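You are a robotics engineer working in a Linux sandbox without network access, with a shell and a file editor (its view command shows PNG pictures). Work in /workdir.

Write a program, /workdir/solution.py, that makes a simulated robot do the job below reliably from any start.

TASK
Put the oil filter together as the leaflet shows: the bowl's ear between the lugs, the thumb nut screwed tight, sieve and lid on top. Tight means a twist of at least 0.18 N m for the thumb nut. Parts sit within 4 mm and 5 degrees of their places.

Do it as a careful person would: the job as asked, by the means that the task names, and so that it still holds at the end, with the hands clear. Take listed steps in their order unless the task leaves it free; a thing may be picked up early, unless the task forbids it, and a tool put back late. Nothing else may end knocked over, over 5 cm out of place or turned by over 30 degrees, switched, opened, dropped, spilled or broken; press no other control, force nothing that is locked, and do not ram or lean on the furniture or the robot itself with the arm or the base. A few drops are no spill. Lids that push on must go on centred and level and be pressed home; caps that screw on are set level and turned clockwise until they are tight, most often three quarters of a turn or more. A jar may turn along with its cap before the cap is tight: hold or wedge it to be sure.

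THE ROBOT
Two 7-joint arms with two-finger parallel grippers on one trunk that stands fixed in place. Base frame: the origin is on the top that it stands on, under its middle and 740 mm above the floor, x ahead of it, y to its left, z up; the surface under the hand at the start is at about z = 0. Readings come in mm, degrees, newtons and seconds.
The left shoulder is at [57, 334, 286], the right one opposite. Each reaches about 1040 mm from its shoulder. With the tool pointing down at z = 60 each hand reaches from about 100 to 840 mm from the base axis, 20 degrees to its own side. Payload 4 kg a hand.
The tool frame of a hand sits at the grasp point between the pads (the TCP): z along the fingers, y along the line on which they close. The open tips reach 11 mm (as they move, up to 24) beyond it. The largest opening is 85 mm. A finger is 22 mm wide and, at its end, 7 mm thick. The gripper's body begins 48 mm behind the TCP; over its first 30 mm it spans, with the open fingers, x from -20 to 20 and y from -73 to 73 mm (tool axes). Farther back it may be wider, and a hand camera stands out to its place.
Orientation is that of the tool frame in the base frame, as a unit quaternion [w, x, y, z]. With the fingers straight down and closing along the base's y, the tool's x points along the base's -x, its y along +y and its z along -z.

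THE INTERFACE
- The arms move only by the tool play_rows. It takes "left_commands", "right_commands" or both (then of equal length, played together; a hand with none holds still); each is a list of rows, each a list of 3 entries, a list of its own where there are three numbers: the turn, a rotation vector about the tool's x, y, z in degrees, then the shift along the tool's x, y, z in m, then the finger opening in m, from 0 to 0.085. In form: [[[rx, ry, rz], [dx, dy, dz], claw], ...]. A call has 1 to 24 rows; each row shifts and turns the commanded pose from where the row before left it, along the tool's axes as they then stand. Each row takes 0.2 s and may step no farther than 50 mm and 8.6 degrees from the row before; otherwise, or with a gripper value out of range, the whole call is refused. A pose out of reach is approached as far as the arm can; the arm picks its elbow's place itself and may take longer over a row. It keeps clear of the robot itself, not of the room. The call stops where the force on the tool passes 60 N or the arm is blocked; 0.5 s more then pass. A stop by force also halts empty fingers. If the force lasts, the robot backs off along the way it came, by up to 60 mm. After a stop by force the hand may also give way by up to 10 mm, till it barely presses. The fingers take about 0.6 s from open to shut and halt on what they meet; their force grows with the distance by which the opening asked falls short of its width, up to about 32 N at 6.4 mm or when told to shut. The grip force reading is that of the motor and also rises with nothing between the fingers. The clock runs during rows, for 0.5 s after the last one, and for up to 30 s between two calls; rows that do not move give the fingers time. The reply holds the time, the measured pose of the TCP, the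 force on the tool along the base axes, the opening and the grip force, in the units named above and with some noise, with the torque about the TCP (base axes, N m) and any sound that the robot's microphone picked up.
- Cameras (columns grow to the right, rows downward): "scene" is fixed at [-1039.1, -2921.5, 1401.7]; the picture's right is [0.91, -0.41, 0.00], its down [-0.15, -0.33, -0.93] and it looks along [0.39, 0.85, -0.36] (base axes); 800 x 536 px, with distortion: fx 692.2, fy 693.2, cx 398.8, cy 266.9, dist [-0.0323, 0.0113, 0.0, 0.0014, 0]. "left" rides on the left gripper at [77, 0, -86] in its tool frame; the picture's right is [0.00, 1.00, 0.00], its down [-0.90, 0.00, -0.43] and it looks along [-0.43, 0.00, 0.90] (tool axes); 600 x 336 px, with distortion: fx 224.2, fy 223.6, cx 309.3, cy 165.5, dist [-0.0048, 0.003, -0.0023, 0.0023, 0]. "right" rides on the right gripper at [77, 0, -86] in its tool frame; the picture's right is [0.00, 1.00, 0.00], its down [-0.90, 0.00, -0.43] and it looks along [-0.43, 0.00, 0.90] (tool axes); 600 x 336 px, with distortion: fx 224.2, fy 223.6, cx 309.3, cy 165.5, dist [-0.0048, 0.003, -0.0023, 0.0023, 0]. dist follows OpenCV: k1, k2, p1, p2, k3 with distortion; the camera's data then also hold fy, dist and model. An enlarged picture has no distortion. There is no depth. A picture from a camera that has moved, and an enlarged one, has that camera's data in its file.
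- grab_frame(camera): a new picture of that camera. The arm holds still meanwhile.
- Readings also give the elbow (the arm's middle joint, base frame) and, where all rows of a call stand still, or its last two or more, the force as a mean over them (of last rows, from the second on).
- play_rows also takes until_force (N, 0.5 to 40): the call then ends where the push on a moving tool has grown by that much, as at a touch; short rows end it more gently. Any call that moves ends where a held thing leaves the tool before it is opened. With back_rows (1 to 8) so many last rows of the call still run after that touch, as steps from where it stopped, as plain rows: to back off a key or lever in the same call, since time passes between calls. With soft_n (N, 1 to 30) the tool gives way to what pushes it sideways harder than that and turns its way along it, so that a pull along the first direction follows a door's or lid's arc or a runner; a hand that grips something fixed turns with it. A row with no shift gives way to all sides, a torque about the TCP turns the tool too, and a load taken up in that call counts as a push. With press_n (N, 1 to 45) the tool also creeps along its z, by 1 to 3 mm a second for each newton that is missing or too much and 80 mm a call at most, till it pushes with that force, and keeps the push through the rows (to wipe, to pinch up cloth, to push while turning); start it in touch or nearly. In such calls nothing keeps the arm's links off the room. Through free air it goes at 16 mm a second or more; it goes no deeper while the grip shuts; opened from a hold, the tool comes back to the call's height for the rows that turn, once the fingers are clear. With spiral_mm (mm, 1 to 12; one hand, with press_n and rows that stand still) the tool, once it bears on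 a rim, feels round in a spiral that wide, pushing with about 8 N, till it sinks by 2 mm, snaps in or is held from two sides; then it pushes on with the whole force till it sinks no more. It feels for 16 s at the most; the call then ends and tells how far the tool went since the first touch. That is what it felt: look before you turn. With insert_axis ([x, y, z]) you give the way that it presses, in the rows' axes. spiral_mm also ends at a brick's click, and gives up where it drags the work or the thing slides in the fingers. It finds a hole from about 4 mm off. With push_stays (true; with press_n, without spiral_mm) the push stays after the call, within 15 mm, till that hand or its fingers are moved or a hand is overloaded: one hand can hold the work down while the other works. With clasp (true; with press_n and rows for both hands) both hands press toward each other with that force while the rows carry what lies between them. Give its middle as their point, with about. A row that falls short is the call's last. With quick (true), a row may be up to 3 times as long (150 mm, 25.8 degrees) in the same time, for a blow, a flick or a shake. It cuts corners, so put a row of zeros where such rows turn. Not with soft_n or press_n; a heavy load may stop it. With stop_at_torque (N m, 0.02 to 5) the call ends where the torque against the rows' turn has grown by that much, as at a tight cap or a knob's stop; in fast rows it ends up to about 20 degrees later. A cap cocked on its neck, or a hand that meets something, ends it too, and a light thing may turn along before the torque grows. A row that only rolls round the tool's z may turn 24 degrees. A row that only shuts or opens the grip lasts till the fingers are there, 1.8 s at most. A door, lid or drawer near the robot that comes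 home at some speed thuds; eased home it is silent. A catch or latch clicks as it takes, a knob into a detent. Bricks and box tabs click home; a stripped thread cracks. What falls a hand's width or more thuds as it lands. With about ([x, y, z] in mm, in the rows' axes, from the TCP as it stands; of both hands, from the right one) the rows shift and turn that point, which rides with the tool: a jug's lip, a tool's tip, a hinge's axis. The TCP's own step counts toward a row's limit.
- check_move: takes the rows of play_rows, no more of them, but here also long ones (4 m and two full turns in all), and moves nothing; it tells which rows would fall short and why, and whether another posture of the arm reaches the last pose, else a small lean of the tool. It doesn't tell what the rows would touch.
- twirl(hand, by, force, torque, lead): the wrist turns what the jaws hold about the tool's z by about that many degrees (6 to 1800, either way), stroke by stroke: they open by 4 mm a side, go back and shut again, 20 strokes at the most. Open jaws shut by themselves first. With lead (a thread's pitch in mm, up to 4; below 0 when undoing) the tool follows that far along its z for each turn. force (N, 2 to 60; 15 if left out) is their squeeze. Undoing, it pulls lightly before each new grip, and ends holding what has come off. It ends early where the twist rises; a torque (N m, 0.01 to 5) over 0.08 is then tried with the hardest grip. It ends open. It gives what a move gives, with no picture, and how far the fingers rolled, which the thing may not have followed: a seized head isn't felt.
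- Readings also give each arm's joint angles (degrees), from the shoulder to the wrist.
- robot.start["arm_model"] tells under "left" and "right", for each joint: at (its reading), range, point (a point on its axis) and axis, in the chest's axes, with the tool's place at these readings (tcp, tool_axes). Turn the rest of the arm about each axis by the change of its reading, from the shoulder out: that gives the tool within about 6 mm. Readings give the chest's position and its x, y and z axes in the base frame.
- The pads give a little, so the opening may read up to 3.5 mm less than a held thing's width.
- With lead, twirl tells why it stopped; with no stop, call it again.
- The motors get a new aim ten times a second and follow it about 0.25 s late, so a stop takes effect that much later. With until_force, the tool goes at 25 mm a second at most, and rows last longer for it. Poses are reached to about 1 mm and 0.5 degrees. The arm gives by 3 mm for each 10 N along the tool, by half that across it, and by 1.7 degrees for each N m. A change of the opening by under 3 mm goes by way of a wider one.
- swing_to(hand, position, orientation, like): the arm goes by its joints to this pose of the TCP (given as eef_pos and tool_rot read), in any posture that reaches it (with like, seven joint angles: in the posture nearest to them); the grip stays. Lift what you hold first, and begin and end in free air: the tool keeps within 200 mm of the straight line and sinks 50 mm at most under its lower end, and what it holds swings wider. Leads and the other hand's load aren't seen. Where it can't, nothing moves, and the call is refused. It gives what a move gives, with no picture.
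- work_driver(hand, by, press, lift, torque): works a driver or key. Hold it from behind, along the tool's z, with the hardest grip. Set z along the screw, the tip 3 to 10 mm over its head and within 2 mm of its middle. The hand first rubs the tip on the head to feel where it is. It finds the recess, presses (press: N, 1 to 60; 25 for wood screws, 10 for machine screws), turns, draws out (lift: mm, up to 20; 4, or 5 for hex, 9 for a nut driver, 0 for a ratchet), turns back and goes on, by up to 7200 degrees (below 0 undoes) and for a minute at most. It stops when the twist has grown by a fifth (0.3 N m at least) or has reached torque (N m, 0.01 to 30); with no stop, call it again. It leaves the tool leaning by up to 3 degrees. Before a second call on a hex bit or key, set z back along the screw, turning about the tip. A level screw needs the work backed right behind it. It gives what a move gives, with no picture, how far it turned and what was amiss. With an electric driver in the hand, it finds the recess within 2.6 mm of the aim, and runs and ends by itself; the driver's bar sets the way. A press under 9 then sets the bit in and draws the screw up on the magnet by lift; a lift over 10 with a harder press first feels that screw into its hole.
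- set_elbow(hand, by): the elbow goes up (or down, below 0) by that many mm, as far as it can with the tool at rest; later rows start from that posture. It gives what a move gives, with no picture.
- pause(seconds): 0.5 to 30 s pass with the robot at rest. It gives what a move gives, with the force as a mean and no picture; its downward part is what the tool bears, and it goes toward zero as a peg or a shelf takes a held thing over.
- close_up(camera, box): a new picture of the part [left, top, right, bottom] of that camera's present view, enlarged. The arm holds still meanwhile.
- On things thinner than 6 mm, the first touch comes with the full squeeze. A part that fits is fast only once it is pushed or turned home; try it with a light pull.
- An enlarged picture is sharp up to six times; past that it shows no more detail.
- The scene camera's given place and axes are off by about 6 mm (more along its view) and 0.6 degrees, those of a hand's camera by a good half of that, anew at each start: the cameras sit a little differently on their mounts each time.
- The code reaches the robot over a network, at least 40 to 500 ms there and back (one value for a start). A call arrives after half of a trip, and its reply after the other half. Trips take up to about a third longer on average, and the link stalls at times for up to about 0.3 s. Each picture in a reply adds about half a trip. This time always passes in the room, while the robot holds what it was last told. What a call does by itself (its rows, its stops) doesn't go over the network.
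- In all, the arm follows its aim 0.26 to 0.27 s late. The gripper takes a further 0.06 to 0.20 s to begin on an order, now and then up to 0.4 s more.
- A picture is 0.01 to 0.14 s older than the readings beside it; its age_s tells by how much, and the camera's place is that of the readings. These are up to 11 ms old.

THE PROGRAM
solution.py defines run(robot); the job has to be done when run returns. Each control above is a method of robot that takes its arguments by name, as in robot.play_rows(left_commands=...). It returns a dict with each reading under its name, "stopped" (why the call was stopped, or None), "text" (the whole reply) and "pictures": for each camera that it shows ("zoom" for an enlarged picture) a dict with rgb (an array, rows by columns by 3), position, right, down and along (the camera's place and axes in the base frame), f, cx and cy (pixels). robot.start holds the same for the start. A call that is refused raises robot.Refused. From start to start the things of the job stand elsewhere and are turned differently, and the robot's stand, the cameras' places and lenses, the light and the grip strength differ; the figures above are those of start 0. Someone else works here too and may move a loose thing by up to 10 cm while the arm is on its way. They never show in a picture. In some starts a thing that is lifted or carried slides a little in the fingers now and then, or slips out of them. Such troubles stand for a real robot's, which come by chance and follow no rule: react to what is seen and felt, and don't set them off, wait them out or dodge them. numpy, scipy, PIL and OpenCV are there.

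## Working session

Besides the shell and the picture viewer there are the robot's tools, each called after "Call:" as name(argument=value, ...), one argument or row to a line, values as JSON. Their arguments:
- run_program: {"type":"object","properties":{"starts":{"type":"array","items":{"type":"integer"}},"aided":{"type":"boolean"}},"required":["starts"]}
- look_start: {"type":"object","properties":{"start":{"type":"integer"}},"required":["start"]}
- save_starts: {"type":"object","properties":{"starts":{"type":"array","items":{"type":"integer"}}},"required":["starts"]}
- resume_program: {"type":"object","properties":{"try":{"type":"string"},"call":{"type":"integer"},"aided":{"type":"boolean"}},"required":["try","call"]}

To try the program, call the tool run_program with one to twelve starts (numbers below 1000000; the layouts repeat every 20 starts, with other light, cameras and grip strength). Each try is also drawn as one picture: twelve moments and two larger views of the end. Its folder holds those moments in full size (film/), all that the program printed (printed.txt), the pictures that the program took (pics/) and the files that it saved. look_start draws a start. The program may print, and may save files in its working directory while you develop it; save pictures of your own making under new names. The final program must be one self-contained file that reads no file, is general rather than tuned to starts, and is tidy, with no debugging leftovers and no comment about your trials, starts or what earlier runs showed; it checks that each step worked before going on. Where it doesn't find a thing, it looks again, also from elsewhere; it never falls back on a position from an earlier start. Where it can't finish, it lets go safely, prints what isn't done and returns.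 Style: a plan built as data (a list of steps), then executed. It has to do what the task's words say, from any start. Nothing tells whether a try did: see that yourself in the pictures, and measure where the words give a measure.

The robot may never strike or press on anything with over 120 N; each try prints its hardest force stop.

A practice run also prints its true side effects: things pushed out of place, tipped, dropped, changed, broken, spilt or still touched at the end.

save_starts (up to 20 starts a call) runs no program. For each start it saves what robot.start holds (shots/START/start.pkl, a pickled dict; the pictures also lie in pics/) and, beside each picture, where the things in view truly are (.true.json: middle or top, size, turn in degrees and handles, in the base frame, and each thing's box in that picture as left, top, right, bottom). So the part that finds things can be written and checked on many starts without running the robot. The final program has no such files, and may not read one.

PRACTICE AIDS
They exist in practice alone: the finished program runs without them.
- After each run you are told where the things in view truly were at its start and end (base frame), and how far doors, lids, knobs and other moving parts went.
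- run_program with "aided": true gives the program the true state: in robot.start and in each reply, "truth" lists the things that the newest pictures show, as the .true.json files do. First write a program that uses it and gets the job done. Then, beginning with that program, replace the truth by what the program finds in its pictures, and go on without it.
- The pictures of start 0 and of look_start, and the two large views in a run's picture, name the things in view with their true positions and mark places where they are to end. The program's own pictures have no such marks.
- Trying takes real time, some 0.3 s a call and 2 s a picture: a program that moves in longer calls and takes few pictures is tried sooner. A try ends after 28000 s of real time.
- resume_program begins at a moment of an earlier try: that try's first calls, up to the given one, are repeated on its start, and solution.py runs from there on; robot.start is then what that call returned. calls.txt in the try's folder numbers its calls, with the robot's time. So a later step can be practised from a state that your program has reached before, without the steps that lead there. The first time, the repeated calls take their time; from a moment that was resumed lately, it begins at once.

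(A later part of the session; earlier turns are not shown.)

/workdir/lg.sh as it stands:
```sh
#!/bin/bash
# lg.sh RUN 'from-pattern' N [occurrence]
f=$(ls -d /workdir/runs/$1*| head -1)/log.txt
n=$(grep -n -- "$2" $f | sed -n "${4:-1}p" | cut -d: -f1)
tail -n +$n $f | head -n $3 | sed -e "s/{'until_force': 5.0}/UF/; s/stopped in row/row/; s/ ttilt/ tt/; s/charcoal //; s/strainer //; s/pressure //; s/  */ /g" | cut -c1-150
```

```bash
cd /workdir && ./lg.sh 024_start124 'pick charcoal' 75 | grep -v "miss\|spin bowl\|close_up"
```

```text
pick cartridge
hover cartridge
 #114 l play 24 t=251.3 [230.3 601.1 381.4] roll 2 lean 0.2 w 85.1 F [ 0.1 -0.1 0.2] T [0.03 0.03 0.03] J [-33 0 26 93 0 87 -2] dE 3 
study cartridge
 #115 r play 20 t=256.1 [ 256.7 -252.7 163.8] roll -0 lean 0.0 w 85.2 F [ 0.4 -0.4 -0.2] T [ 0.02 -0.01 0. ] J [ 49 -1 28 138 0 42 0] dE 7 
 fit cartridge [ 269.9 -246.96 -0.9 ] tilt 0.1 spin -0.00 sup 0.86 seen 1.00 err [-0.1 -1. -0.9] tt 0 tyaw 84.0
 fit cartridge [ 269.89 -246.95 -0.86] tilt 0.0 spin -0.00 sup 0.86 seen 1.00 err [-0.1 -0.9 -0.9] tt 0 tyaw 84.0
plan_grasp cartridge 
 -> right [ 273.27 -246.04 29.57] roll -6 lean 10 0.4s
 #117 r play 8 t=260.0 [ 273.6 -246. 88.6] roll -6 lean 10.1 w 85.2 F [-0.5 -0.9 0.7] T [-0.01 0. 0.02] J [ 44 23 30 135 -19 37 17] dE 61 
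 fit cartridge [ 269.37 -246.93 -0.72] tilt 0.2 spin 0.00 sup 0.89 seen 1.00 err [-0.6 -1. -0.7] tt 0 tyaw 84.0
 fit cartridge [ 269.4 -246.96 -0.71] tilt 0.0 spin -0.00 sup 0.88 seen 1.00 err [-0.6 -1. -0.7] tt 0 tyaw 84.0
 #119 r play 1 t=263.1 [ 273.2 -245.9 88.7] roll -6 lean 9.9 w 65.9 F [ 0.1 0.7 -0.1] T [ 0.01 -0.03 0. ] J [ 44 22 30 135 -19 37 17] dE 60 
 #120 r play 2 t=264.2 [ 273.2 -246.1 52.3] roll -6 lean 10.0 w 66.2 F [-0.3 0.7 -0.1] T [-0.05 0. 0.02] J [ 39 29 25 137 -25 29 22] dE 57 
 #121 r play 12 UF t=267.3 [ 272.2 -245. 28.8] roll -7 lean 9.9 w 66.1 F [ 0.3 -0.5 -0.2] T [0. 0.02 0. ] J [ 36 33 21 138 -30 24 26] dE 58 
 #122 r play 1 t=269.1 [ 272.2 -245.1 28.9] roll -7 lean 9.9 w 52.3 F [ 0.6 0. -0.3] T [-0.02 -0.02 0. ] J [ 36 33 21 138 -30 24 26] dE 56 
 #123 r play 2 t=270.2 [ 272.4 -245.7 49.6] roll -7 lean 9.8 w 52.3 F [-0.1 -1.1 -1.1] T [-0.01 0.03 0.02] J [ 39 29 25 137 -26 28 23] dE 60 
 fit cartridge [ 269.29 -246.2 20.11] tilt 0.3 spin 0.04 sup 0.82 seen 0.75 err [-0.8 -0.2 -0.9] tt 0 tyaw 86.0
place cartridge
sight_base cartridge 
 #125 r play 24 t=276.9 [344.5 263.3 175.1] roll -87 lean 10.5 w 52.3 F [ 0.1 -0.4 0.4] T [-0.02 -0.02 -0.03] J [ 69 58 31 41 -36 89 -71] dE 56 
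 fit cartridge [341.05 264.7 146.26] tilt 0.7 spin -22.96 sup 0.87 seen 0.75 err [-0.8 -0.3 -0.7] tt 1 tyaw 48.0
 fit bowl [342.99 264.54 43.79] tilt 0.2 spin -173.37 sup 0.72 seen 0.63 err [ 0.5 -1. -0.2] tt 0 tyaw -173.0
 fit bowl [342.82 264.74 43.76] tilt 0.0 spin -173.37 sup 0.71 seen 0.63 err [ 0.4 -0.9 -0.2] tt 0 tyaw -173.0
line_up cartridge 
 #128 r play 21 t=285.1 [340.9 265.2 176.4] roll 151 lean 9.9 w 52.3 F [0.6 0.3 0.4] T [-0.03 0.01 -0.05] J [ 95 74 102 60 -83 98 -176] dE 256 
 text ['right hand out of reach, approached as far as the arm can: row 15 (row 15: joint 7 at its end (1 is at the shoulder); short by 0.0 mm and 5.0 
 #129 r play 7 t=285.9 [340.7 265.4 176.6] roll 151 lean 10.0 w 52.3 F [-0.1 0.1 0. ] T [0.02 0.02 0.01] J [ 95 74 102 60 -83 98 -176] dE 257 
 text ['right hand out of reach, approached as far as the arm can: row 1 (row 1: joint 7 at its end (1 is at the shoulder); short by 0.0 mm and 8.0 de
>>> put the cartridge on the stud: the right hand was held up: it fell short
let_go
set_down
 #130 r set_ 0 {'hand': 'right', 'by': 300} t=287.3 [340.7 265.4 176.6] roll 151 lean 10.0 w 52.3 F [-0.5 -0.6 -0.1] T [-0.02 0.02 -0.02] J [ 95 74 10
 text ['right hand out of reach, approached as far as the arm can: row 1']
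 #131 r play 24 t=291.7 [303.7 211.7 187.6] roll -103 lean 9.7 w 52.3 F [ 0.5 -0.9 -1.1] T [-0.02 0.02 -0.04] J [103 72 103 76 -76 97 -61] dE 309 
 text ["right hand out of reach, approached as far as the arm can: row 16 (row 16: the arm would meet the robot's body; short by 2.0 mm and 4.0 degree
 #132 r play 24 UF t=294.9 [303.1 210.4 159.9] roll -103 lean 9.8 w 52.3 F [-0.1 -0.6 1.1] T [0.05 0. 0.03] J [104 68 92 79 -70 86 -62] dE 281 STOP ro
 #133 r play 1 t=295.9 [303.2 210.4 159.8] roll -103 lean 9.4 w 60.4 F [ 0.2 -0.2 -0.3] T [ 0.02 -0.02 0. ] J [104 68 92 78 -69 87 -62] dE 280 
 #134 r play 4 t=297.4 [302.4 210.4 207. ] roll -103 lean 9.5 w 60.4 F [ 0.3 0. -0.9] T [0.01 0.03 0.02] J [104 64 94 74 -66 91 -64] dE 267 
recover cartridge
study bowl
 #135 r set_ 0 {'hand': 'right', 'by': 300} t=300.9 [302.4 210.6 207.3] roll -103 lean 9.5 w 60.4 F [-0.6 0.6 -0.6] T [-0.02 0.04 -0.01] J [ 78 38 17 
 text ['right hand out of reach, approached as far as the arm can: row 1']
 #136 r play 24 t=306.5 [ 319.4 -411.6 346. ] roll -26 lean 2.6 w 60.4 F [0.3 0. 0.4] T [ 0.01 0.04 -0.05] J [ 44 -14 50 107 9 80 -38] dE 94 
 #137 r play 9 t=309.0 [ 232. -601.2 379.5] roll -2 lean 0.3 w 60.4 F [-0.4 0.4 0.2] T [-0.01 0. 0.01] J [ 44 -21 77 94 20 91 -27] dE 148 
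 #138 r play 1 t=310.3 [ 232.1 -601.1 379.4] roll -2 lean 0.3 w 85.3 F [-0.3 0.3 -0.6] T [-0.01 0.01 0.01] J [ 44 -21 76 94 20 91 -27] dE 149 
 #139 r set_ 0 {'hand': 'right', 'by': 300} t=312.1 [ 232.2 -601.1 379.3] roll -2 lean 0.3 w 85.3 F [-0.1 -0.1 0.4] T [-0.02 0.03 0.01] J [23 -4 78 94
 text ['right hand out of reach, approached as far as the arm can: row 1']
 #140 r play 24 t=317.9 [276. 13. 325.7] roll -46 lean 10.3 w 85.3 F [0.4 0.5 0.3] T [0. 0. 0.01] J [ 59 10 -6 94 10 72 -56] dE 13 
 #141 r play 10 t=320.6 [293.1 261.8 300.4] roll -64 lean 14.9 w 85.3 F [ 0.2 -0.3 0.2] T [ 0.02 -0.01 -0.01] J [ 75 44 -2 44 15 87 -71] dE 9 
 fit bowl [343.26 264.81 43.7 ] tilt 0.4 spin 11.27 sup 0.80 seen 1.00 err [ 0.7 -1.1 -0.3] tt 0 tyaw -173.0
 fit bowl [343.03 264.4 43.72] tilt 0.0 spin 11.27 sup 0.79 seen 1.00 err [ 0.6 -1.2 -0.3] tt 0 tyaw -173.0
examine cartridge 
 #143 r play 14 t=326.5 [370.7 224.2 277.2] roll -116 lean 15.0 w 85.3 F [-0.5 0.4 -0.2] T [0.04 0.01 0.01] J [ 53 44 -1 49 -13 82 -109] dE 9 
 #145 r play 15 t=330.6 [327.4 258.9 228. ] roll -46 lean 0.1 w 85.3 F [0.3 0.1 0.2] T [ 0. 0.05 -0.02] J [ 63 53 -9 39 7 89 -48] dE 22 
```

```bash
cd /workdir && ./lg.sh 024_start122 'pick strainer' 120 | grep -v "miss\|close_up" | cut -c1-140
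```

```text
pick bowl
hover bowl
study bowl
 #63 l set_ 0 {'hand': 'left', 'by': 300} t=185.1 [241. 312.5 269.6] roll -57 lean 15.0 w 85.0 F [-0.8 0.7 0.6] T [ 0.01 0.01 -0.02] J [-12 
 text ['left hand out of reach, approached as far as the arm can: row 1']
 #64 l play 13 t=188.7 [210.9 532.5 259.6] roll -70 lean 15.1 w 85.0 F [-0.5 -0.6 0. ] T [0. 0. 0.] J [-34 -8 34 124 -12 61 90] dE 39 
 fit bowl [260.25 519.98 6.87] tilt 1.0 spin 26.80 sup 0.64 seen 1.00 err [ 0.6 1.2 -1.1] tt 0 tyaw 26.0
 fit bowl [260.43 518.75 7.47] tilt 0.0 spin 26.80 sup 0.63 seen 1.00 err [ 0.6 0.7 -0.5] tt 0 tyaw 26.0
 spin bowl 25.61 sup 0.43 seen 1.00
plan_grasp bowl 
 -> left [217.65 561.53 95.67] roll -11 lean 0 0.2s
 #66 l play 13 t=195.3 [217.3 560.4 159.5] roll -10 lean 0.2 w 85.0 F [-0.2 -0.6 -0.5] T [-0.05 -0.02 -0.01] J [-31 9 28 129 -6 43 19] dE 22
 fit bowl [260.45 518.94 7.31] tilt 0.5 spin 25.61 sup 0.75 seen 0.91 err [ 0.3 0.6 -0.7] tt 0 tyaw 26.0
 fit bowl [260.11 518.39 7.07] tilt 0.0 spin 25.61 sup 0.73 seen 0.91 err [ 0.2 0.3 -0.9] tt 0 tyaw 26.0
 spin bowl 24.48 sup 0.60 seen 1.00
 #68 l play 1 t=200.2 [217.2 560.5 160.3] roll -11 lean 0.1 w 14.8 F [-0.1 0.2 0.7] T [0.04 0.01 0. ] J [-31 9 28 129 -6 43 19] dE 24 
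 #69 l play 2 t=201.6 [218.4 562.2 122.4] roll -11 lean 0.2 w 14.8 F [0. 0.5 0.5] T [ 0.03 -0.01 -0.04] J [-34 15 27 132 -12 35 24] dE 33 
 #70 l play 14 UF t=205.3 [217.6 560.7 97. ] roll -11 lean 0.1 w 14.8 F [ 0. 0.7 -0.3] T [ 0.01 0.01 -0.01] J [-37 19 24 134 -16 29 29] dE 3
 #71 l play 1 t=206.9 [217.8 560.9 97.1] roll -11 lean 0.1 w 3.8 F [-0.1 0.5 0.6] T [-0.01 -0.02 0.05] J [-37 19 24 134 -16 29 29] dE 38 
 #72 l play 3 t=208.4 [217.5 560.2 116.2] roll -11 lean 0.2 w 3.8 F [ 1. -0.7 -2. ] T [0.04 0.06 0.03] J [-34 16 26 133 -12 33 25] dE 38 
 fit bowl [258.8 517.91 26.17] tilt 0.5 spin 24.46 sup 0.79 seen 0.63 err [-0. 0.3 -0.8] tt 0 tyaw 25.0
 spin bowl 23.87 sup 0.58 seen 1.00
place bowl
sight_base bowl 
 #74 l play 23 t=213.0 [257.7 516.1 217.6] roll -14 lean 0.4 w 0.0 F [ 0.1 -0.4 -0.4] T [0.01 0.01 0. ] J [-22 1 22 124 0 55 15] dE 1 STOP r
>>> set the bowl in the pot, its ear between the lugs: the bowl has left the fingers
let_go
 #75 l play 1 t=214.6 [257.1 516.8 217.5] roll -14 lean 0.4 w 8.0 F [ 0. 0.6 -0.1] T [ 0. -0.01 0. ] J [-22 1 22 124 0 55 15] dE 1 
 #76 l play 1 t=215.7 [257.1 516.8 217.5] roll -14 lean 0.4 w 8.0 F [0.8 0.7 0.1] T [-0.02 0.01 -0.02] J [-22 1 22 124 0 55 15] dE 1 
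recover bowl
 -> recover False
pick bowl
hover bowl
study bowl
 #77 l play 1 t=217.6 [257.1 516.7 217.4] roll -14 lean 0.4 w 85.0 F [ 0.1 -0.9 -0.6] T [0.02 0.01 0.02] J [-22 1 22 124 0 55 15] dE 1 
 #78 l play 7 t=220.0 [238.2 449.8 258.6] roll -18 lean 15.2 w 85.0 F [-0.3 -0.2 0. ] T [0.01 0.01 0. ] J [-18 -23 16 134 1 53 18] dE 75 
 fit bowl [305.01 476.21 -4.7 ] tilt 7.5 spin 8.41 sup 0.08 seen 1.00 err [133.5 -97.7 -13. ] tt 12 tyaw 27.0
search 
 #80 l play 12 t=225.1 [245.3 489.3 281.9] roll -70 lean 14.8 w 85.0 F [-0.4 -0.6 0. ] T [-0.02 -0.02 -0.01] J [ -8 -14 42 122 -6 65 81] dE 
 #81 l grab_frame
 fit bowl [177.35 568.69 4.38] tilt 12.0 spin 0.14 sup 0.75 seen 0.94 err [ 0.9 -0.2 -4.5] tt 12 tyaw 27.0
 spin bowl 27.49 sup 0.76 seen 1.00
 #83 l play 10 t=231.4 [112.8 577.4 257.7] roll -86 lean 15.1 w 85.0 F [-0.4 0.3 -1.3] T [ 0. 0. -0.04] J [-19 -12 68 122 -4 64 96] dE 79 
 fit bowl [177.7 569.23 5.65] tilt 12.4 spin 27.50 sup 0.68 seen 0.99 err [ 0.9 0.2 -3.3] tt 12 tyaw 27.0
 spin bowl 26.43 sup 0.67 seen 1.00
plan_grasp bowl 
 -> left [158.95 631.57 90.51] roll 108 lean 12 0.4s
 #85 l play 24 t=239.5 [138.8 612.5 197. ] roll 33 lean 13.4 w 85.0 F [0.4 1. 0.7] T [-0.01 0.01 0. ] J [-27 14 74 125 -31 60 12] dE 92 
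 #86 l play 11 t=242.7 [157.1 632.3 152.8] roll 108 lean 12.6 w 85.0 F [-0.4 -0.8 0. ] T [-0.01 -0.02 -0.01] J [-27 35 84 126 -51 68 -41] dE
 fit bowl [175.98 569.08 6.18] tilt 10.8 spin 26.36 sup 0.72 seen 0.94 err [ 0.4 0.3 -2.6] tt 12 tyaw 27.0
 spin bowl 25.91 sup 0.39 seen 1.00
 #88 l play 1 t=246.3 [157.8 632.5 152.9] roll 108 lean 12.6 w 14.3 F [ 1. -0.3 0.1] T [-0.02 0.02 0. ] J [-27 35 84 126 -51 68 -41] dE 217 
 #89 l play 1 t=247.5 [158.4 629. 118.6] roll 108 lean 10.6 w 14.3 F [-0.3 -0.7 -1. ] T [ 0. -0.01 0. ] J [-29 39 80 129 -56 64 -38] dE 227 
 #90 l play 14 UF t=251.3 [160.2 634.8 92. ] roll 108 lean 10.8 w 14.3 F [ 0. 0. -0.3] T [ 0. -0.01 0.01] J [-32 43 75 130 -62 62 -33] dE 23
 #91 l play 1 t=252.7 [160.2 634.7 92.2] roll 108 lean 10.6 w 2.8 F [-1.1 -1.4 0.9] T [-0.04 0.05 -0.09] J [-32 43 75 130 -61 62 -33] dE 233
 #92 l play 2 t=254.1 [160.1 634.7 112.8] roll 108 lean 10.7 w 2.8 F [-0.2 0.4 -1.8] T [ 0.12 0.02 -0.03] J [-30 40 78 129 -58 64 -36] dE 22
 fit bowl [176.98 573.08 25.67] tilt 11.0 spin 26.48 sup 0.69 seen 0.63 err [ 1.3 0.2 -3.1] tt 12 tyaw 27.0
 spin bowl 14.35 sup 0.00 seen 0.00
place bowl
sight_base bowl 
 #94 l set_ 0 {'hand': 'left', 'by': 300} t=258.9 [159.6 634.7 112.4] roll 108 lean 10.7 w 2.8 F [-0.2 0.3 -2.5] T [0.1 0.01 0. ] J [-62 21 
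 text ['left hand out of reach, approached as far as the arm can: row 1']
 #95 l play 24 t=261.4 [177.3 592.8 161. ] roll 90 lean 9.6 w 0.0 F [-0.6 0.1 0.9] T [-0.03 -0.03 -0.04] J [-54 9 25 130 -20 43 -62] dE 21 S
>>> set the bowl in the pot, its ear between the lugs: the bowl has left the fingers
let_go
 #96 l play 1 t=262.8 [177. 594. 161.1] roll 90 lean 9.4 w 7.9 F [ 0. -0.3 0.3] T [ 0.02 0.03 -0.03] J [-54 9 25 130 -20 43 -62] dE 18 
 #97 l play 1 t=264.1 [177. 594. 161.1] roll 90 lean 9.4 w 7.9 F [-0.1 -0.3 0.5] T [ 0. -0.02 0.03] J [-54 9 25 130 -20 43 -62] dE 18 
recover bowl
 -> recover False
pick bowl
hover bowl
study bowl
 #98 l play 1 t=265.9 [177. 594. 161.] roll 90 lean 9.4 w 84.9 F [-0.6 -0.1 0.4] T [ 0. -0.01 0.01] J [-54 9 25 130 -20 43 -62] dE 18 
 #99 l play 8 t=268.7 [213.7 510.7 258.4] roll 103 lean 15.2 w 84.9 F [ 0. 0.1 -0.4] T [0. 0. 0.] J [ -28 -2 5 120 14 70 -126] dE 5 
 fit bowl [146.33 559.59 6.98] tilt 14.6 spin 2.29 sup 0.08 seen 0.94 err [ -3.2 -83.5 2.7] tt 58 tyaw 23.0
search 
 #101 l play 24 t=276.0 [239.6 532.2 280. ] roll -50 lean 11.5 w 84.9 F [-0.3 -0.6 0.4] T [ 0.01 -0.01 -0.01] J [-25 -11 28 122 -4 60 56] dE
 #102 l play 6 t=278.1 [120.6 536.8 281.8] roll -72 lean 15.1 w 84.9 F [-0.2 -0.2 -1. ] T [0. 0.01 0.01] J [-31 -22 45 125 1 67 73] dE 143 
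 #103 l grab_frame
 #104 l set_ 0 {'hand': 'left', 'by': 300} t=281.5 [121. 537. 282.2] roll -71 lean 14.9 w 84.9 F [-0.6 0.4 -0.3] T [ 0.02 -0.02 -0.01] J [-6
 text ['left hand out of reach, approached as far as the arm can: row 1']
 #105 l play 24 t=287.4 [234.8 497.3 282.3] roll 64 lean 13.7 w 84.9 F [0.3 0.1 0.1] T [-0.02 0.01 0. ] J [-59 -8 -28 119 11 68 -80] dE 26 
 #106 l play 3 t=288.9 [192.7 494.9 281.4] roll 71 lean 14.7 w 84.9 F [-1.3 0.7 0. ] T [ 0. -0.01 -0.02] J [-63 -14 -25 124 10 68 -87] dE 51
 #107 l grab_frame
 #108 l play 14 t=293.8 [231.3 599.6 380.6] roll 2 lean 0.5 w 84.9 F [ 0.2 -0.7 -0.1] T [-0.01 -0.02 0.01] J [-63 1 -6 92 0 87 -3] dE 6 
 #109 r set_ 0 {'hand': 'right', 'by': 300} t=295.3 [ 233.8 -599.6 380.6] roll -3 lean 0.3 w 85.3 F [-0.4 0.3 0.3] T [ 0.02 0. -0.02] J [ 35
 text ['right hand out of reach, approached as far as the arm can: row 1']
 #110 r play 20 t=300.6 [ 400.8 -129.1 338.4] roll -30 lean 24.7 w 85.3 F [-0.3 -0.4 -0.6] T [-0.02 0.03 0.02] J [ 45 -2 2 108 20 57 -52] dE
 #111 r grab_frame
 #112 r play 6 t=304.3 [ 318.9 -130.8 348.4] roll -38 lean 0.4 w 85.3 F [-0.5 -0.5 -0.3] T [ 0.03 -0.02 -0.04] J [ 42 2 4 97 0 81 -38] dE 4 
 #113 r grab_frame
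```

```bash
cd /workdir && for d in runs/0{1[2-9],2[0-9]}_start*; do f=$d/log.txt; [ -f $f ] || continue; grep -n "has left the fingers" $f | while IFS=: read n rest; do echo "== $d $(echo $rest | sed 's/.*: the//')"; head -n $n $f | grep "#.*play" | tail -2 | sed -e 's/ T \[.*dE/ dE/; s/  */ /g; s/(right hand)//; s/(left hand)//' | cut -c1-135; tail -n +$n $f | grep -m1 "fit.*err.*" | grep -o "fit.*" | sed -e 's/  */ /g' | cut -c1-140; done; done 2>/dev/null | head -150
```

```text
== runs/018_start41  strainer bowl has left the fingers
 #73 l play 3 t=198.1 [268. 536.9 114.4] roll -45 lean 0.4 w 3.2 F [ 0.6 -0.4 -1.3] T [ 0.09 0. -0.02] 
 #75 l play 18 t=202.6 [302.2 450.7 212.4] roll -36 lean 0.0 w 0.0 F [-0.1 0.3 -0.1] T [0.02 0.02 0.01] STOP stopped in row 8 : the hel
fit strainer bowl [264.95 395.46 3.3 ] tilt 11.4 spin 32.44 sup 0.10 seen 1.00 err [ 2.4 -120.9 -5.5] ttilt 0 tyaw 46.0
== runs/018_start41  felt disc has left the fingers
 #125 l play 3 t=326.0 [ 186.3 -108.8 45.7] roll 74 lean 10.7 w 57.1 F [ 0.4 -0.6 0.3] T [0.01 0.01 0. ] 
 #127 l play 20 t=330.1 [240.6 -6. 104. ] roll 76 lean 8.1 w 0.0 F [-0.6 -0.7 0.4] T [ 0.04 -0.03 0.04] STOP stopped in row 9 : the hel
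fit felt disc [235.17 -3.12 6.48] tilt 1.3 spin 14.71 sup 0.06 seen 1.00 err [31.3 89.9 -1.5] ttilt 16 tyaw -101.0
== runs/018_start41  charcoal cartridge has left the fingers
 #246 r play 3 t=643.7 [ 373.8 -277.8 49.5] roll 6 lean 0.2 w 55.0 F [-0.3 0.1 -0.3] T [-0.04 0.01 0.02] 
 #248 r play 23 t=650.6 [358.1 198.9 183.7] roll -0 lean 0.5 w 0.0 F [-1.3 0.2 -0.5] T [-0.08 -0.14 -0.01] STOP stopped in row 23 : the
fit strainer bowl [358.49 221.21 54.32] tilt 6.6 spin 1.37 sup 0.52 seen 1.00 err [0.1 5.7 1. ] ttilt 18 tyaw -3.0
== runs/018_start45  thumb nut has left the fingers
 #177 r play 1 t=381.4 [ 447.3 -161.2 33.7] roll -54 lean 0.3 w 32.1 F [-0.9 -0.4 -0.7] T [0. 0. 0.01] 
 #178 r play 3 t=382.6 [ 447.5 -162.1 56.4] roll -54 lean 0.2 w 11.7 F [-4.6 -4.2 9.8] T [-0.26 0.38 -0.05] 
fit thumb nut [ 451.17 -165.21 7.95] tilt 1.8 spin -30.83 sup 0.90 seen 1.00 err [ 0.4 0.6 -0.1] ttilt 0 tyaw -46.0
== runs/019_start49  charcoal cartridge has left the fingers
 #123 r play 3 t=317.8 [483.6 -68.7 48. ] roll -77 lean 0.4 w 54.8 F [-0.6 -1.1 -0.2] T [-0.04 -0.02 0.01] 
 #126 r play 20 t=324.5 [302.2 178.9 181.7] roll -78 lean 0.3 w 0.0 F [-1.6 1. 0. ] T [-0.03 -0.09 0. ] STOP stopped in row 17 : the he
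fit charcoal cartridge [276.65 184.44 11.05] tilt 24.6 spin -14.86 sup 0.15 seen 1.09 err [-95.4 101.6 2.1] ttilt 0 tyaw 3.0
== runs/021_start59  felt disc has left the fingers
 #125 l play 3 t=310.9 [ 75.9 -203.4 44.1] roll 118 lean 10.1 w 56.6 F [ 0.6 -0.3 -0.5] T [0.01 0.01 0.03] 
 #127 l play 22 t=316.9 [196.2 122.3 176.5] roll 60 lean 9.8 w 0.2 F [-0.6 0.1 -0.5] T [0.02 0.02 0.01] STOP stopped in row 22 : the he
fit strainer bowl [174.76 136.08 43.49] tilt 0.2 spin 164.43 sup 0.83 seen 1.00 err [ 0.6 -1.2 -0.5] ttilt 0 tyaw 164.0
== runs/021_start63  strainer bowl has left the fingers
 #70 l play 3 t=177.9 [298.9 444.9 118. ] roll 109 lean 0.3 w 3.8 F [ 0.6 0.4 -1.5] T [ 0.04 -0.08 0.02] 
 #72 l play 24 t=181.8 [320.3 409.7 151.5] roll 89 lean 0.2 w 0.1 F [ 0.4 -0.1 0.4] T [-0.04 -0.02 -0.03] STOP stopped in row 7 : the h
fit strainer bowl [260.87 411.34 10.2 ] tilt 3.5 spin 67.80 sup 0.18 seen 1.00 err [-32.9 -25.2 2.1] ttilt 0 tyaw 96.0
== runs/021_start64  charcoal cartridge has left the fingers
 #122 r play 2 t=289.3 [ 273.5 -245.4 49.4] roll -6 lean 9.9 w 52.6 F [-0.1 0.7 0.4] T [0.01 0.01 0. ] 
 #124 r play 24 t=293.9 [307. -17.2 113.2] roll -43 lean 9.2 w 0.0 F [-0.2 0.5 0.8] T [-0.01 0.02 -0.01] STOP stopped in row 13 : the h
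fit charcoal cartridge [309.5 -3.6 5.39] tilt 28.3 spin 4.86 sup 0.21 seen 1.33 err [ 25.8 132.5 -3.9] ttilt 0 tyaw 88.0
== runs/021_start64  oil pot lid has left the fingers
 #306 l play 2 t=705.0 [346.2 25.9 75.7] roll 2 lean 0.2 w 27.2 F [-0.5 0.6 -0.4] T [ 0. -0.01 0.01] 
 #308 l play 19 t=708.7 [352. 117.2 213.3] roll -4 lean 0.2 w 0.0 F [ 0.7 0.2 -0.7] T [-0.02 -0.01 -0.02] STOP stopped in row 9 : the h
fit oil pot lid [350.6 111.47 8.23] tilt 3.5 spin -39.97 sup 0.10 seen 1.00 err [ 1.9 82.3 -0.3] ttilt 0 tyaw -90.0
== runs/021_start64  oil pot lid has left the fingers
 #325 l play 3 t=738.2 [348.1 30.7 76.7] roll 1 lean 0.2 w 27.5 F [ 0.2 0.7 -1.3] T [-0.04 -0.01 -0.01] 
 #327 l play 19 t=742.0 [352. 115.9 212.6] roll -4 lean 0.3 w 0.1 F [-0.6 0. 0.8] T [0.02 0.04 0.02] STOP stopped in row 9 : the held t
fit oil pot lid [345.44 112.75 6.36] tilt 1.9 spin -40.34 sup 0.13 seen 1.00 err [-2.9 82.2 -2.2] ttilt 0 tyaw -91.0
== runs/021_start64  oil pot lid has left the fingers
 #344 l play 3 t=771.5 [348.5 31.6 75.8] roll 1 lean 0.4 w 27.3 F [-0.8 -0.7 -0.6] T [ 0.02 -0.02 -0.01] 
 #346 l play 19 t=775.9 [356.1 182.3 214.7] roll -8 lean 0.5 w 0.0 F [0.5 0. 1.3] T [0. 0.01 0.01] STOP stopped in row 12 : the held th
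fit oil pot lid [361.54 175.37 3.65] tilt 11.2 spin -34.40 sup 0.23 seen 1.00 err [ 12.6 101. -5.2] ttilt 0 tyaw -89.0
== runs/023_start109  strainer bowl has left the fingers
 #74 l play 24 t=212.1 [291.1 197.1 194.3] roll -114 lean 0.8 w 4.4 F [-0.3 -0.1 0.7] dE 18 
 #75 l play 1 t=213.2 [291.5 196.7 193.3] roll -114 lean 0.7 w 0.0 F [1.4 0.4 0.8] dE 17 STOP stopped in row 1 : the held thing left th
fit strainer bowl [255.08 246.06 43.34] tilt 0.1 spin -96.25 sup 0.82 seen 1.00 err [ 0.7 -0.3 -0.7] ttilt 0 tyaw -96.0
== runs/023_start112  pressure plate has left the fingers
 #151 r play 3 t=378.2 [ 505.7 -310.2 47.9] roll -3 lean 0.2 w 20.2 F [ 0.7 -0.6 -0.2] dE 68 
 #153 r play 22 t=381.7 [ 467.7 -223. 87.8] roll -3 lean 0.3 w 0.0 F [0.4 0. 0. ] dE 56 STOP stopped in row 7 : the held thing left the
fit pressure plate [ 455.85 -231.76 3.61] tilt 6.1 spin 12.35 sup 0.02 seen 1.00 err [-48.7 81.7 3.1] ttilt 0 tyaw -159.0
== runs/023_start70  felt disc has left the fingers
 #113 l play 2 t=281.7 [ 64.8 -109.2 41.2] roll 29 lean 0.1 w 57.0 F [ 0.3 -0.5 -0.1] dE 7 
 #115 l play 24 t=285.4 [207.8 -54.5 78.5] roll 30 lean 0.6 w 0.0 F [-0.8 0.2 0.3] dE 4 STOP stopped in row 10 : the held thing left th
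fit felt disc [210.88 -66.64 2.28] tilt 7.5 spin -38.59 sup 0.08 seen 1.00 err [102.8 29.8 2.2] ttilt 0 tyaw 90.0
== runs/024_start120  strainer bowl has left the fingers
 #66 l play 3 t=163.3 [337.5 471.6 117.5] roll 63 lean 0.4 w 3.5 F [ 0.5 1.2 -1.4] dE 13 
 #68 l play 24 t=166.9 [346.4 455.6 213.6] roll 51 lean 0.0 w 0.0 F [ 0.1 0.2 -0.3] dE 3 STOP stopped in row 7 : the held thing left th
fit strainer bowl [303.17 470.2 8.42] tilt 0.5 spin 15.30 sup 0.85 seen 1.00 err [-0.3 -0.2 0.4] ttilt 0 tyaw 31.0
== runs/024_start120  charcoal cartridge has left the fingers
 #178 l play 2 t=434.5 [234.3 158. 51.1] roll -1 lean 9.6 w 53.7 F [-0.3 -0.2 1.4] dE 2 
 #180 l play 13 t=437.8 [283.1 181. 177.8] roll 0 lean 9.7 w 0.2 F [ 0.1 0. -0.8] dE 2 STOP stopped in row 8 : the held thing left the 
fit charcoal cartridge [332.21 175.58 0.13] tilt 2.7 spin -5.57 sup 0.95 seen 1.00 err [-0.3 -0.6 0.1] ttilt 0 tyaw -87.0
== runs/024_start122  strainer bowl has left the fingers
 #72 l play 3 t=208.4 [217.5 560.2 116.2] roll -11 lean 0.2 w 3.8 F [ 1. -0.7 -2. ] dE 38 
 #74 l play 23 t=213.0 [257.7 516.1 217.6] roll -14 lean 0.4 w 0.0 F [ 0.1 -0.4 -0.4] dE 1 STOP stopped in row 7 : the held thing left 
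fit strainer bowl [305.01 476.21 -4.7 ] tilt 7.5 spin 8.41 sup 0.08 seen 1.00 err [133.5 -97.7 -13. ] ttilt 12 tyaw 27.0
== runs/024_start122  strainer bowl has left the fingers
 #92 l play 2 t=254.1 [160.1 634.7 112.8] roll 108 lean 10.7 w 2.8 F [-0.2 0.4 -1.8] dE 228 
 #95 l play 24 t=261.4 [177.3 592.8 161. ] roll 90 lean 9.6 w 0.0 F [-0.6 0.1 0.9] dE 21 STOP stopped in row 8 : the held thing left th
fit strainer bowl [146.33 559.59 6.98] tilt 14.6 spin 2.29 sup 0.08 seen 0.94 err [ -3.2 -83.5 2.7] ttilt 58 tyaw 23.0
== runs/024_start130  strainer bowl has left the fingers
 #71 l play 3 t=170.7 [241. 527.8 114.4] roll -123 lean 0.0 w 4.0 F [ 1. -0.7 -1.8] dE 80 
 #73 l play 24 t=176.1 [324.7 386.9 212.3] roll -8 lean 0.6 w 0.2 F [ 0.4 -0.6 0.3] dE 88 STOP stopped in row 15 : the held thing left 
fit strainer bowl [302.19 394.59 7.57] tilt 18.3 spin -11.24 sup 0.30 seen 0.94 err [2.9 7. 1.5] ttilt 9 tyaw -29.0
== runs/024_start130  charcoal cartridge has left the fingers
 #183 r play 2 t=416.1 [ 640.5 -174.2 46.4] roll 60 lean 0.3 w 54.3 F [ 0.2 -0.8 -0.9] dE 19 
 #185 r play 23 t=421.7 [370.6 150.6 181.4] roll 65 lean 0.5 w 0.1 F [-2.3 2.4 -0.5] dE 7 STOP stopped in row 20 : the held thing left 
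fit strainer bowl [306.73 227.61 42.75] tilt 1.3 spin 117.50 sup 0.64 seen 1.00 err [-0.4 -0.3 -1.3] ttilt 0 tyaw 117.0
```

```bash
cd /workdir && ./lg.sh 024_start120 'has left the fingers' 100 2 | grep -v "miss\|close_up\|spin bowl\|text" | sed 's/ F \[.*dE/ dE/' | cut -c1-130; tail -5 runs/024_start128/printed.txt | cut -c1-100; grep -n "Error" -B8 runs/024_start128/printed.txt | cut -c1-150 | head -30
```

```text
>>> put the cartridge on the stud: the cartridge has left the fingers
let_go
 #181 l play 1 t=439.0 [282.8 180.8 177.8] roll -0 lean 9.7 w 7.8 dE 2 
 #182 l play 1 t=439.8 [282.8 180.8 177.8] roll -0 lean 9.7 w 7.8 dE 2 
recover cartridge
search 
 #183 l play 1 t=441.3 [282.8 180.8 177.7] roll -0 lean 9.7 w 85.1 dE 2 
 #184 l play 13 t=444.6 [283.3 233.2 280.9] roll -70 lean 15.1 w 85.1 dE 24 
 #185 l grab_frame
examine cartridge 
 #186 l play 12 t=448.2 [317.1 163.4 154.3] roll -102 lean 14.9 w 85.1 dE 14 
 #188 l play 8 t=450.8 [324.6 156.4 154.5] roll -71 lean 15.2 w 85.1 dE 9 
 #190 l play 24 t=456.6 [319. 163.3 164. ] roll 78 lean 0.4 w 85.1 dE 31 
 #191 l play 1 t=457.4 [319.4 162.6 155.9] roll 78 lean 0.3 w 85.1 dE 32 
 anyfit cartridge 3 [331.7 175.6 11.4] tilt 1 true ([332.0, 176.0, 11.0], 0) 15s
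 -> recover False
pick cartridge
hover cartridge
study cartridge
 #193 l play 5 t=470.4 [295.6 139.9 156.9] roll 84 lean 15.2 w 85.1 dE 51 
 fit cartridge [332.21 175.58 0.13] tilt 2.7 spin -5.57 sup 0.95 seen 1.00 err [-0.3 -0.6 0.1] tt 0 tyaw -87.0
plan_grasp cartridge 
 -> left [330.92 175.18 29.27] roll -90 lean 3 0.3s
 #195 l play 24 t=477.1 [330.9 174. 160.9] roll -83 lean 3.0 w 85.1 dE 2 
 #196 l play 4 t=478.6 [331. 177.6 86.9] roll -91 lean 2.6 w 85.1 dE 5 
 fit cartridge [331.61 175.55 0.14] tilt 0.3 spin -5.55 sup 0.85 seen 1.01 err [-0.4 -0.5 0.1] tt 0 tyaw -87.0
 fit cartridge [331.61 175.47 0.17] tilt 0.0 spin -5.55 sup 0.86 seen 1.00 err [-0.4 -0.5 0.2] tt 0 tyaw -87.0
 #198 l play 1 t=481.3 [331.1 178. 87.8] roll -91 lean 2.7 w 66.4 dE 5 
 #199 l play 2 t=482.3 [331.2 173.6 52. ] roll -90 lean 0.4 w 66.4 dE 5 
 #200 l play 12 UF t=484.5 [333.3 174.1 42.8] roll -90 lean 0.2 w 66.4 dE 0 STOP row 8
>>> put the cartridge on the stud: the fingers met something beside the cartridge
let_go
 #201 l play 9 t=486.9 [332.7 173.8 162. ] roll -90 lean 0.3 w 66.4 dE 5 
recover cartridge
study bowl
 #202 l play 1 t=488.0 [332.8 173.7 161.8] roll -90 lean 0.3 w 85.5 dE 3 
 #203 l play 8 t=490.3 [393.2 311.7 302. ] roll -99 lean 15.0 w 85.5 dE 6 
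 fit bowl [383.37 261.42 44.35] tilt 0.2 spin 170.20 sup 0.84 seen 1.00 err [0.1 0.1 0.3] tt 0 tyaw 169.0
 fit bowl [383.39 261.59 44.32] tilt 0.0 spin 170.20 sup 0.84 seen 1.00 err [0.1 0.2 0.3] tt 0 tyaw 169.0
examine cartridge 
 #205 l play 8 t=494.9 [393.2 276.1 226.5] roll -123 lean 0.2 w 85.5 dE 3 
 #207 l play 12 t=498.3 [376.2 273.9 227.8] roll -47 lean 0.2 w 85.5 dE 8 
 #209 l play 15 t=502.2 [368.7 251.7 227.9] roll 47 lean 0.4 w 85.5 dE 11 
 anyfit cartridge 3 None true ([332.0, 176.0, 11.0], 0) 57s
sits cartridge
study bowl
 #211 l play 4 t=520.0 [373.4 254. 267.4] roll 47 lean 0.2 w 85.5 dE 7 
 fit bowl [383.58 262.18 44.15] tilt 0.5 spin 169.03 sup 0.85 seen 1.00 err [0.2 0.4 0.2] tt 0 tyaw 169.0
 fit bowl [383.33 261.69 43.98] tilt 0.0 spin 169.03 sup 0.84 seen 1.00 err [ 0.1 0.3 -0. ] tt 0 tyaw 169.0
study bowl
 #213 l play 19 t=526.7 [381.3 275.8 267.9] roll -77 lean 0.1 w 85.5 dE 4 
 fit bowl [383.72 261.33 44.19] tilt 0.2 spin 169.65 sup 0.83 seen 1.00 err [0.4 0. 0.2] tt 0 tyaw 169.0
 fit bowl [383.61 261.53 44.1 ] tilt 0.0 spin 169.65 sup 0.83 seen 1.00 err [0.4 0.1 0.1] tt 0 tyaw 169.0
study bowl
 #215 l play 22 t=533.9 [378. 249.6 268.1] roll 77 lean 0.2 w 85.5 dE 13 
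 fit bowl [383.44 262.08 44.24] tilt 0.5 spin 168.81 sup 0.83 seen 0.99 err [0.1 0.3 0.2] tt 0 tyaw 169.0
 fit bowl [383.29 261.56 44.06] tilt 0.0 spin 168.81 sup 0.81 seen 1.00 err [0. 0.1 0.1] tt 0 tyaw 169.0
 -> sits False
search 
 #217 l play 24 t=541.6 [331.2 224.4 276.5] roll -69 lean 15.2 w 85.5 dE 12 
 #218 l play 1 t=542.4 [331.3 224.7 276.6] roll -68 lean 15.2 w 85.5 dE 12 
 #219 l grab_frame
examine cartridge 
 #220 l play 12 t=546.0 [319.2 161.8 156.2] roll -102 lean 15.0 w 85.5 dE 8 
 #222 l play 8 t=548.6 [329.6 158.2 153.6] roll -72 lean 15.1 w 85.5 dE 22 
       [ 1.36, -5.07,  8.2 ,  0.97,  0.26,  0.  ,  0.  ,  0.  ,  0.  ],
       [ 2.62, -4.55,  8.2 ,  0.87,  0.5 ,  0.  ,  0.  ,  0.  ,  0.  ],
       [ 3.71, -3.71,  8.2 ,  0.71,  0.71,  0.  ,  0.  ,  0.  ,  0.  ],
       [ 4.55, -2.63,  8.2 ,  0.5 ,  0.87,  0.  ,  0.  ,  0.  ,  0.  ],
       [ 5.07, -1.36,  8.2 ,  0.26,  0.97,  0.  ,  0.  ,  0.  ,  0.  ]])), face=(23, 8), paint=Paint
45-    pose, _ = self.cheapest(arm, self.ways_down(), arm.outline(), [part], ample=30)
46-              ~~~~~~~~~~~~~^^^^^^^^^^^^^^^^^^^^^^^^^^^^^^^^^^^^^^^^^^^^^^^^^^^^^^^^
47-  File "solution.py", line 983, in cheapest
48-    for pose, cost in sorted(options, key=lambda option: option[1]):
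49-                      ~~~~~~^^^^^^^^^^^^^^^^^^^^^^^^^^^^^^^^^^^^^^^
50-  File "solution.py", line 1492, in ways_down
51-    spot = self.room.homes[home].at
52-           ~~~~~~~~~~~~~~~^^^^^^
53:KeyError: Part(name='felt disc', radius=28.4, height=8, edges=(array([[ 28.4 ,   0.  ,   7.6 ,   0.  ,   1.  ,   0.  ,   0.  ,   0.  ,   0.  ],
```

```bash
cd /workdir && ./lg.sh 024_start120 'pick charcoal' 50 4 | grep -v "miss\|close_up\|spin bowl\|text" | sed 's/ F \[.*dE/ dE/' | cut -c1-130; echo; ./lg.sh 024_start125 'dropped on purpose' 330 | grep  "anyfit\|>>>\|fit plate\|->\|STOP" | sed 's/ F \[.*dE/ dE/' | cut -c1-130
```

```text
pick cartridge
hover cartridge
study cartridge
 #227 l play 5 t=567.7 [297.3 140.7 156.2] roll 84 lean 15.1 w 85.5 dE 93 
 fit cartridge [332.17 175.36 0.33] tilt 2.0 spin 15.56 sup 0.97 seen 1.00 err [-0.2 -0.8 0.3] tt 0 tyaw -87.0
 fit cartridge [331.55 175.06 0.19] tilt 0.0 spin 15.56 sup 0.96 seen 1.00 err [-0.4 -0.9 0.2] tt 0 tyaw -87.0
plan_grasp cartridge 
 -> left [331.55 175.06 29.37] roll 60 lean 0 0.9s
 #229 l set_ 0 {'hand': 'left', 'by': 300} t=570.5 [297. 139.8 157.1] roll 84 lean 15.1 w 85.5 F [0.1 0.3 0. ] T [-0.02 0.01 -0.01
 #230 l play 9 t=573.0 [331.2 175.1 85.2] roll 60 lean 0.3 w 85.5 dE 63 
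 fit cartridge [329.85 175.12 -2.77] tilt 5.5 spin 15.43 sup 0.36 seen 1.03 err [-2.6 -1.8 -2.8] tt 0 tyaw -87.0
>>> put the cartridge on the stud: the cartridge is no longer where it was
let_go
 #232 l play 6 t=575.7 [329.1 175.7 165.2] roll 60 lean 0.2 w 85.5 dE 44 
pick cartridge
hover cartridge
study cartridge
 #233 l play 5 t=577.5 [287.7 150. 157.7] roll 69 lean 15.0 w 85.5 dE 66 
 fit cartridge [332.34 175.28 -0.04] tilt 3.1 spin 15.59 sup 0.95 seen 1.00 err [-0.2 -0.6 -0.1] tt 0 tyaw -87.0
plan_grasp cartridge 
 -> left [330.79 175.48 29.1 ] roll 60 lean 3 0.8s
 #235 l play 6 t=580.6 [330.6 174.5 86.5] roll 60 lean 3.0 w 85.5 dE 68 
 fit cartridge [331.7 175.69 0.71] tilt 2.5 spin 15.60 sup 0.42 seen 0.98 err [-0.1 0.1 0.7] tt 0 tyaw -87.0
>>> put the cartridge on the stud: the cartridge is no longer where it was
let_go
 #237 l play 6 t=583.4 [331.2 173.7 169.7] roll 60 lean 3.0 w 85.5 dE 48 
pick cartridge
hover cartridge
study cartridge
 #238 l play 4 t=585.1 [285.8 153. 154.6] roll 68 lean 15.1 w 85.5 dE 76 
 fit cartridge [332.21 175.41 0.04] tilt 2.5 spin 15.55 sup 0.94 seen 1.00 err [-0.3 -0.7 0. ] tt 0 tyaw -87.0
plan_grasp cartridge 
 -> left [330.95 175.25 29.19] roll 60 lean 3 0.8s
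 #240 l play 6 t=588.3 [330.4 172.9 88.1] roll 60 lean 2.7 w 85.5 dE 71 
 fit cartridge [331.43 175.48 -0.1 ] tilt 0.3 spin 15.54 sup 0.54 seen 1.00 err [-0.6 -0.6 -0.1] tt 0 tyaw -87.0

>>> put the plate on the stud: dropped on purpose
 anyfit plate 3 None true ([426.0, 121.0, 7.0], 0) 74s
 -> sits False
 anyfit plate 3 [425.9 120.5 6.9] tilt 0 true ([426.0, 121.0, 7.0], 0) 68s
 -> recover False
 fit plate [426.14 120.81 1.04] tilt 0.5 spin 2.64 sup 0.84 seen 1.00 err [ 0.1 -0.2 0.5] tt 0 tyaw -177.0
 fit plate [426.13 120.81 1. ] tilt 0.0 spin 2.70 sup 0.84 seen 1.00 err [ 0.1 -0.2 0.5] tt 0 tyaw -177.0
 -> left [426.13 120.81 28.7 ] roll 0 lean 0 0.2s
 fit plate [426.32 120.39 0.71] tilt 0.5 spin 2.79 sup 0.88 seen 1.00 err [ 0.3 -0.6 0.2] tt 0 tyaw -177.0
 fit plate [426.07 120.57 0.18] tilt 0.0 spin 2.70 sup 0.88 seen 1.00 err [ 0.1 -0.4 -0.3] tt 0 tyaw -177.0
 #204 l play 10 UF t=520.9 [425.8 120.6 42.3] roll -0 lean 0.5 w 31.8 dE 72 STOP row 5
>>> put the plate on the stud: the fingers met something beside the pressure plate
 anyfit plate 3 None true ([426.0, 121.0, 7.0], 0) 85s
 -> sits False
 anyfit plate 3 [426.4 120.6 7.7] tilt 1 true ([426.0, 121.0, 7.0], 0) 31s
 -> recover False
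 fit plate [426.23 120.75 0.58] tilt 0.5 spin 2.63 sup 0.83 seen 1.00 err [ 0.2 -0.3 0.1] tt 0 tyaw -177.0
 fit plate [426.28 120.71 0.78] tilt 0.0 spin 2.70 sup 0.83 seen 1.00 err [ 0.3 -0.3 0.3] tt 0 tyaw -177.0
 -> left [426.28 120.71 28.48] roll -45 lean 0 0.4s
 fit plate [426.17 120.92 0.62] tilt 0.2 spin 2.64 sup 0.89 seen 1.00 err [ 0.2 -0.1 0.1] tt 0 tyaw -177.0
 fit plate [426.14 121.04 0.42] tilt 0.0 spin 2.64 sup 0.88 seen 1.00 err [ 0.1 0. -0.1] tt 0 tyaw -177.0
 #238 l play 10 UF t=649.8 [425.4 120.8 42.8] roll -45 lean 0.3 w 31.8 dE 44 STOP row 
>>> put the plate on the stud: the fingers met something beside the pressure plate
 anyfit plate 3 None true ([426.0, 121.0, 7.0], 0) 47s
 -> sits False
 anyfit plate 3 [426.3 120.5 8.9] tilt 1 true ([426.0, 121.0, 7.0], 0) 22s
 -> recover False
 fit plate [426.29 120.62 0.37] tilt 0.7 spin -19.93 sup 0.85 seen 1.00 err [ 0.2 -0.4 -0.1] tt 0 tyaw -177.0
 fit plate [426.24 120.62 0.3 ] tilt 0.0 spin -19.82 sup 0.85 seen 1.00 err [ 0.2 -0.4 -0.2] tt 0 tyaw -177.0
 -> left [426.24 120.62 28. ] roll 0 lean 0 1.0s
 fit plate [426.03 120.68 0.35] tilt 0.3 spin -19.68 sup 0.88 seen 1.00 err [ 0. -0.3 -0.1] tt 0 tyaw -177.0
 fit plate [426.02 120.71 0.3 ] tilt 0.0 spin -19.74 sup 0.88 seen 1.00 err [ 0. -0.3 -0.2] tt 0 tyaw -177.0
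 #269 l play 10 UF t=766.5 [426.7 120.7 42.6] roll -1 lean 0.1 w 32.2 dE 96 STOP row 
>>> put the plate on the stud: the fingers met something beside the pressure plate
 anyfit plate 3 None true ([426.0, 121.0, 7.0], 0) 40s
 -> sits False
 anyfit plate 3 [426.2 120.5 8.2] tilt 1 true ([426.0, 121.0, 7.0], 0) 18s
 -> recover False
```

```bash
cd /workdir && for s in 121 126 127 129 131 123 124 128; do echo "=== $s"; ./lg.sh 024_start$s 'dropped on purpose' 400 | grep  "anyfit\|>>>\|-> \(rec\|sits\)\|STOP\|set_\(up\|down\)" | sed 's/ F \[.*dE/ dE/' | cut -c1-120 | head -16; done
```

```text
=== 121
>>> put the cartridge on the stud: dropped on purpose
 anyfit cartridge 3 [368.7 212.2 98.9] tilt 58 true ([368.0, 212.0, 99.0], 59) 24s
set_upright cartridge
set_down
 #149 r play 8 UF t=343.2 [ 191.2 -104.9 39.3] roll 30 lean 40.2 w 53.1 dE 36 STOP row 7 (r
 anyfit cartridge 3 [ 188.1 -111.7 16.1] tilt 11 true ([188.0, -112.0, 16.0], 11) 27s
 -> recover False
 -> sits True
>>> RECOVERED cartridge
=== 126
>>> put the cartridge on the stud: dropped on purpose
 anyfit cartridge 3 None true ([223.0, 63.0, 19.0], 0) 33s
 -> sits False
 anyfit cartridge 3 [222.9 63.7 17.8] tilt 1 true ([223.0, 63.0, 19.0], 0) 42s
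 -> recover False
 -> sits True
>>> RECOVERED cartridge
=== 127
>>> start the thumb nut on the stud: dropped on purpose
 anyfit thumb nut 3 [387.9 117. 95.6] tilt 51 true ([389.0, 116.0, 94.0], 50) 102s
set_upright thumb nut
set_down
 #200 r play 10 UF t=472.8 [ 220.1 -159.4 42.2] roll 57 lean 30.0 w 30.7 dE 17 STOP
 anyfit thumb nut 3 [ 222.5 -169. 16. ] tilt 3 true ([223.0, -169.0, 17.0], 0) 56s
 -> recover False
 #232 r play 11 UF t=557.6 [378.2 136.8 127.2] roll 110 lean 12.9 w 32.3 dE 86 STOP ro
 -> sits True
>>> RECOVERED thumb nut
=== 129
>>> put the plate on the stud: dropped on purpose
 anyfit plate 3 [243.3 231.8 99.9] tilt 40 true ([243.0, 231.0, 100.0], 39) 77s
set_upright plate
set_down
 #183 r play 9 UF t=455.1 [ 128.2 -123.8 30.4] roll -58 lean 40.1 w 55.1 dE 50 STOP ro
 anyfit plate 3 [ 118.3 -125.9 14.4] tilt 1 true ([118.0, -127.0, 15.0], 0) 40s
 -> recover False
 #215 r play 24 UF t=544.6 [256. 251.4 117.8] roll -3 lean 10.1 w 20.6 dE 16 STOP row 
 -> sits True
>>> RECOVERED plate
=== 131
>>> start the thumb nut on the stud: dropped on purpose
 anyfit thumb nut 3 [194.9 130.1 88. ] tilt 11 true ([195.0, 130.0, 89.0], 13) 102s
set_upright thumb nut
set_down
 #205 r play 6 UF t=541.3 [336. 90.1 34.9] roll -59 lean 10.3 w 32.2 dE 53 STOP row 6
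 anyfit thumb nut 3 [328. 93.1 13.9] tilt 178 true ([329.0, 93.0, 9.0], 0) 58s
set_upright thumb nut
set_down
 #226 r play 6 UF t=611.3 [338.3 91.5 27.8] roll 121 lean 49.9 w 31.6 dE 135 STOP r
 anyfit thumb nut 3 [315.6 97.8 16.6] tilt 90 true ([316.0, 98.0, 16.0], 90) 31s
set_upright thumb nut
set_down
 #250 r play 6 UF t=690.9 [342.3 91.2 23.7] roll 121 lean 49.8 w 31.3 dE 111 STOP row 6 (
 anyfit thumb nut 3 [328. 91.8 13.9] tilt 180 true ([328.0, 92.0, 9.0], 0) 32s
set_upright thumb nut
set_down
=== 123
>>> put the plate on the stud: dropped on purpose
 anyfit plate 3 [409.4 111.7 91.8] tilt 14 true ([410.0, 112.0, 91.0], 14) 93s
set_upright plate
>>> put the plate on the stud: no hand can get at the pressure plate as it lies
 anyfit plate 3 [409.5 111.9 91.7] tilt 15 true ([410.0, 112.0, 91.0], 14) 74s
set_upright plate
>>> put the plate on the stud: no hand can get at the pressure plate as it lies
 anyfit plate 3 [409.4 111.7 91.7] tilt 14 true ([410.0, 112.0, 91.0], 14) 33s
set_upright plate
>>> put the plate on the stud: no hand can get at the pressure plate as it lies
 anyfit plate 3 [409.5 111.7 91.4] tilt 14 true ([410.0, 112.0, 91.0], 14) 40s
set_upright plate
>>> put the plate on the stud: no hand can get at the pressure plate as it lies
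 anyfit plate 3 [409.5 111.7 91.8] tilt 15 true ([410.0, 112.0, 91.0], 14) 50s
set_upright plate
>>> put the plate on the stud: no hand can get at the pressure plate as it lies
=== 124
>>> start the thumb nut on the stud: dropped on purpose
 anyfit thumb nut 3 [362. 252. 79.] tilt 55 true ([361.0, 253.0, 79.0], 52) 95s
set_upright thumb nut
>>> start the thumb nut on the stud: no hand can get at the thumb nut as it lies
 anyfit thumb nut 3 [361.9 252.1 78.9] tilt 56 true ([361.0, 253.0, 79.0], 52) 44s
set_upright thumb nut
>>> start the thumb nut on the stud: no hand can get at the thumb nut as it lies
 anyfit thumb nut 3 [361.9 251.9 78.9] tilt 55 true ([361.0, 253.0, 79.0], 52) 38s
set_upright thumb nut
>>> start the thumb nut on the stud: no hand can get at the thumb nut as it lies
 anyfit thumb nut 3 [361.9 252. 78.7] tilt 55 true ([361.0, 253.0, 79.0], 52) 44s
set_upright thumb nut
>>> start the thumb nut on the stud: no hand can get at the thumb nut as it lies
 anyfit thumb nut 3 [362. 252. 78.5] tilt 55 true ([361.0, 253.0, 79.0], 52) 48s
set_upright thumb nut
>>> start the thumb nut on the stud: no hand can get at the thumb nut as it lies
=== 128
>>> put the felt disc on the stud: dropped on purpose
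 anyfit felt disc 3 [205.3 231.8 90.4] tilt 71 true ([205.0, 231.0, 90.0], 110) 47s
set_upright felt disc
set_down
```

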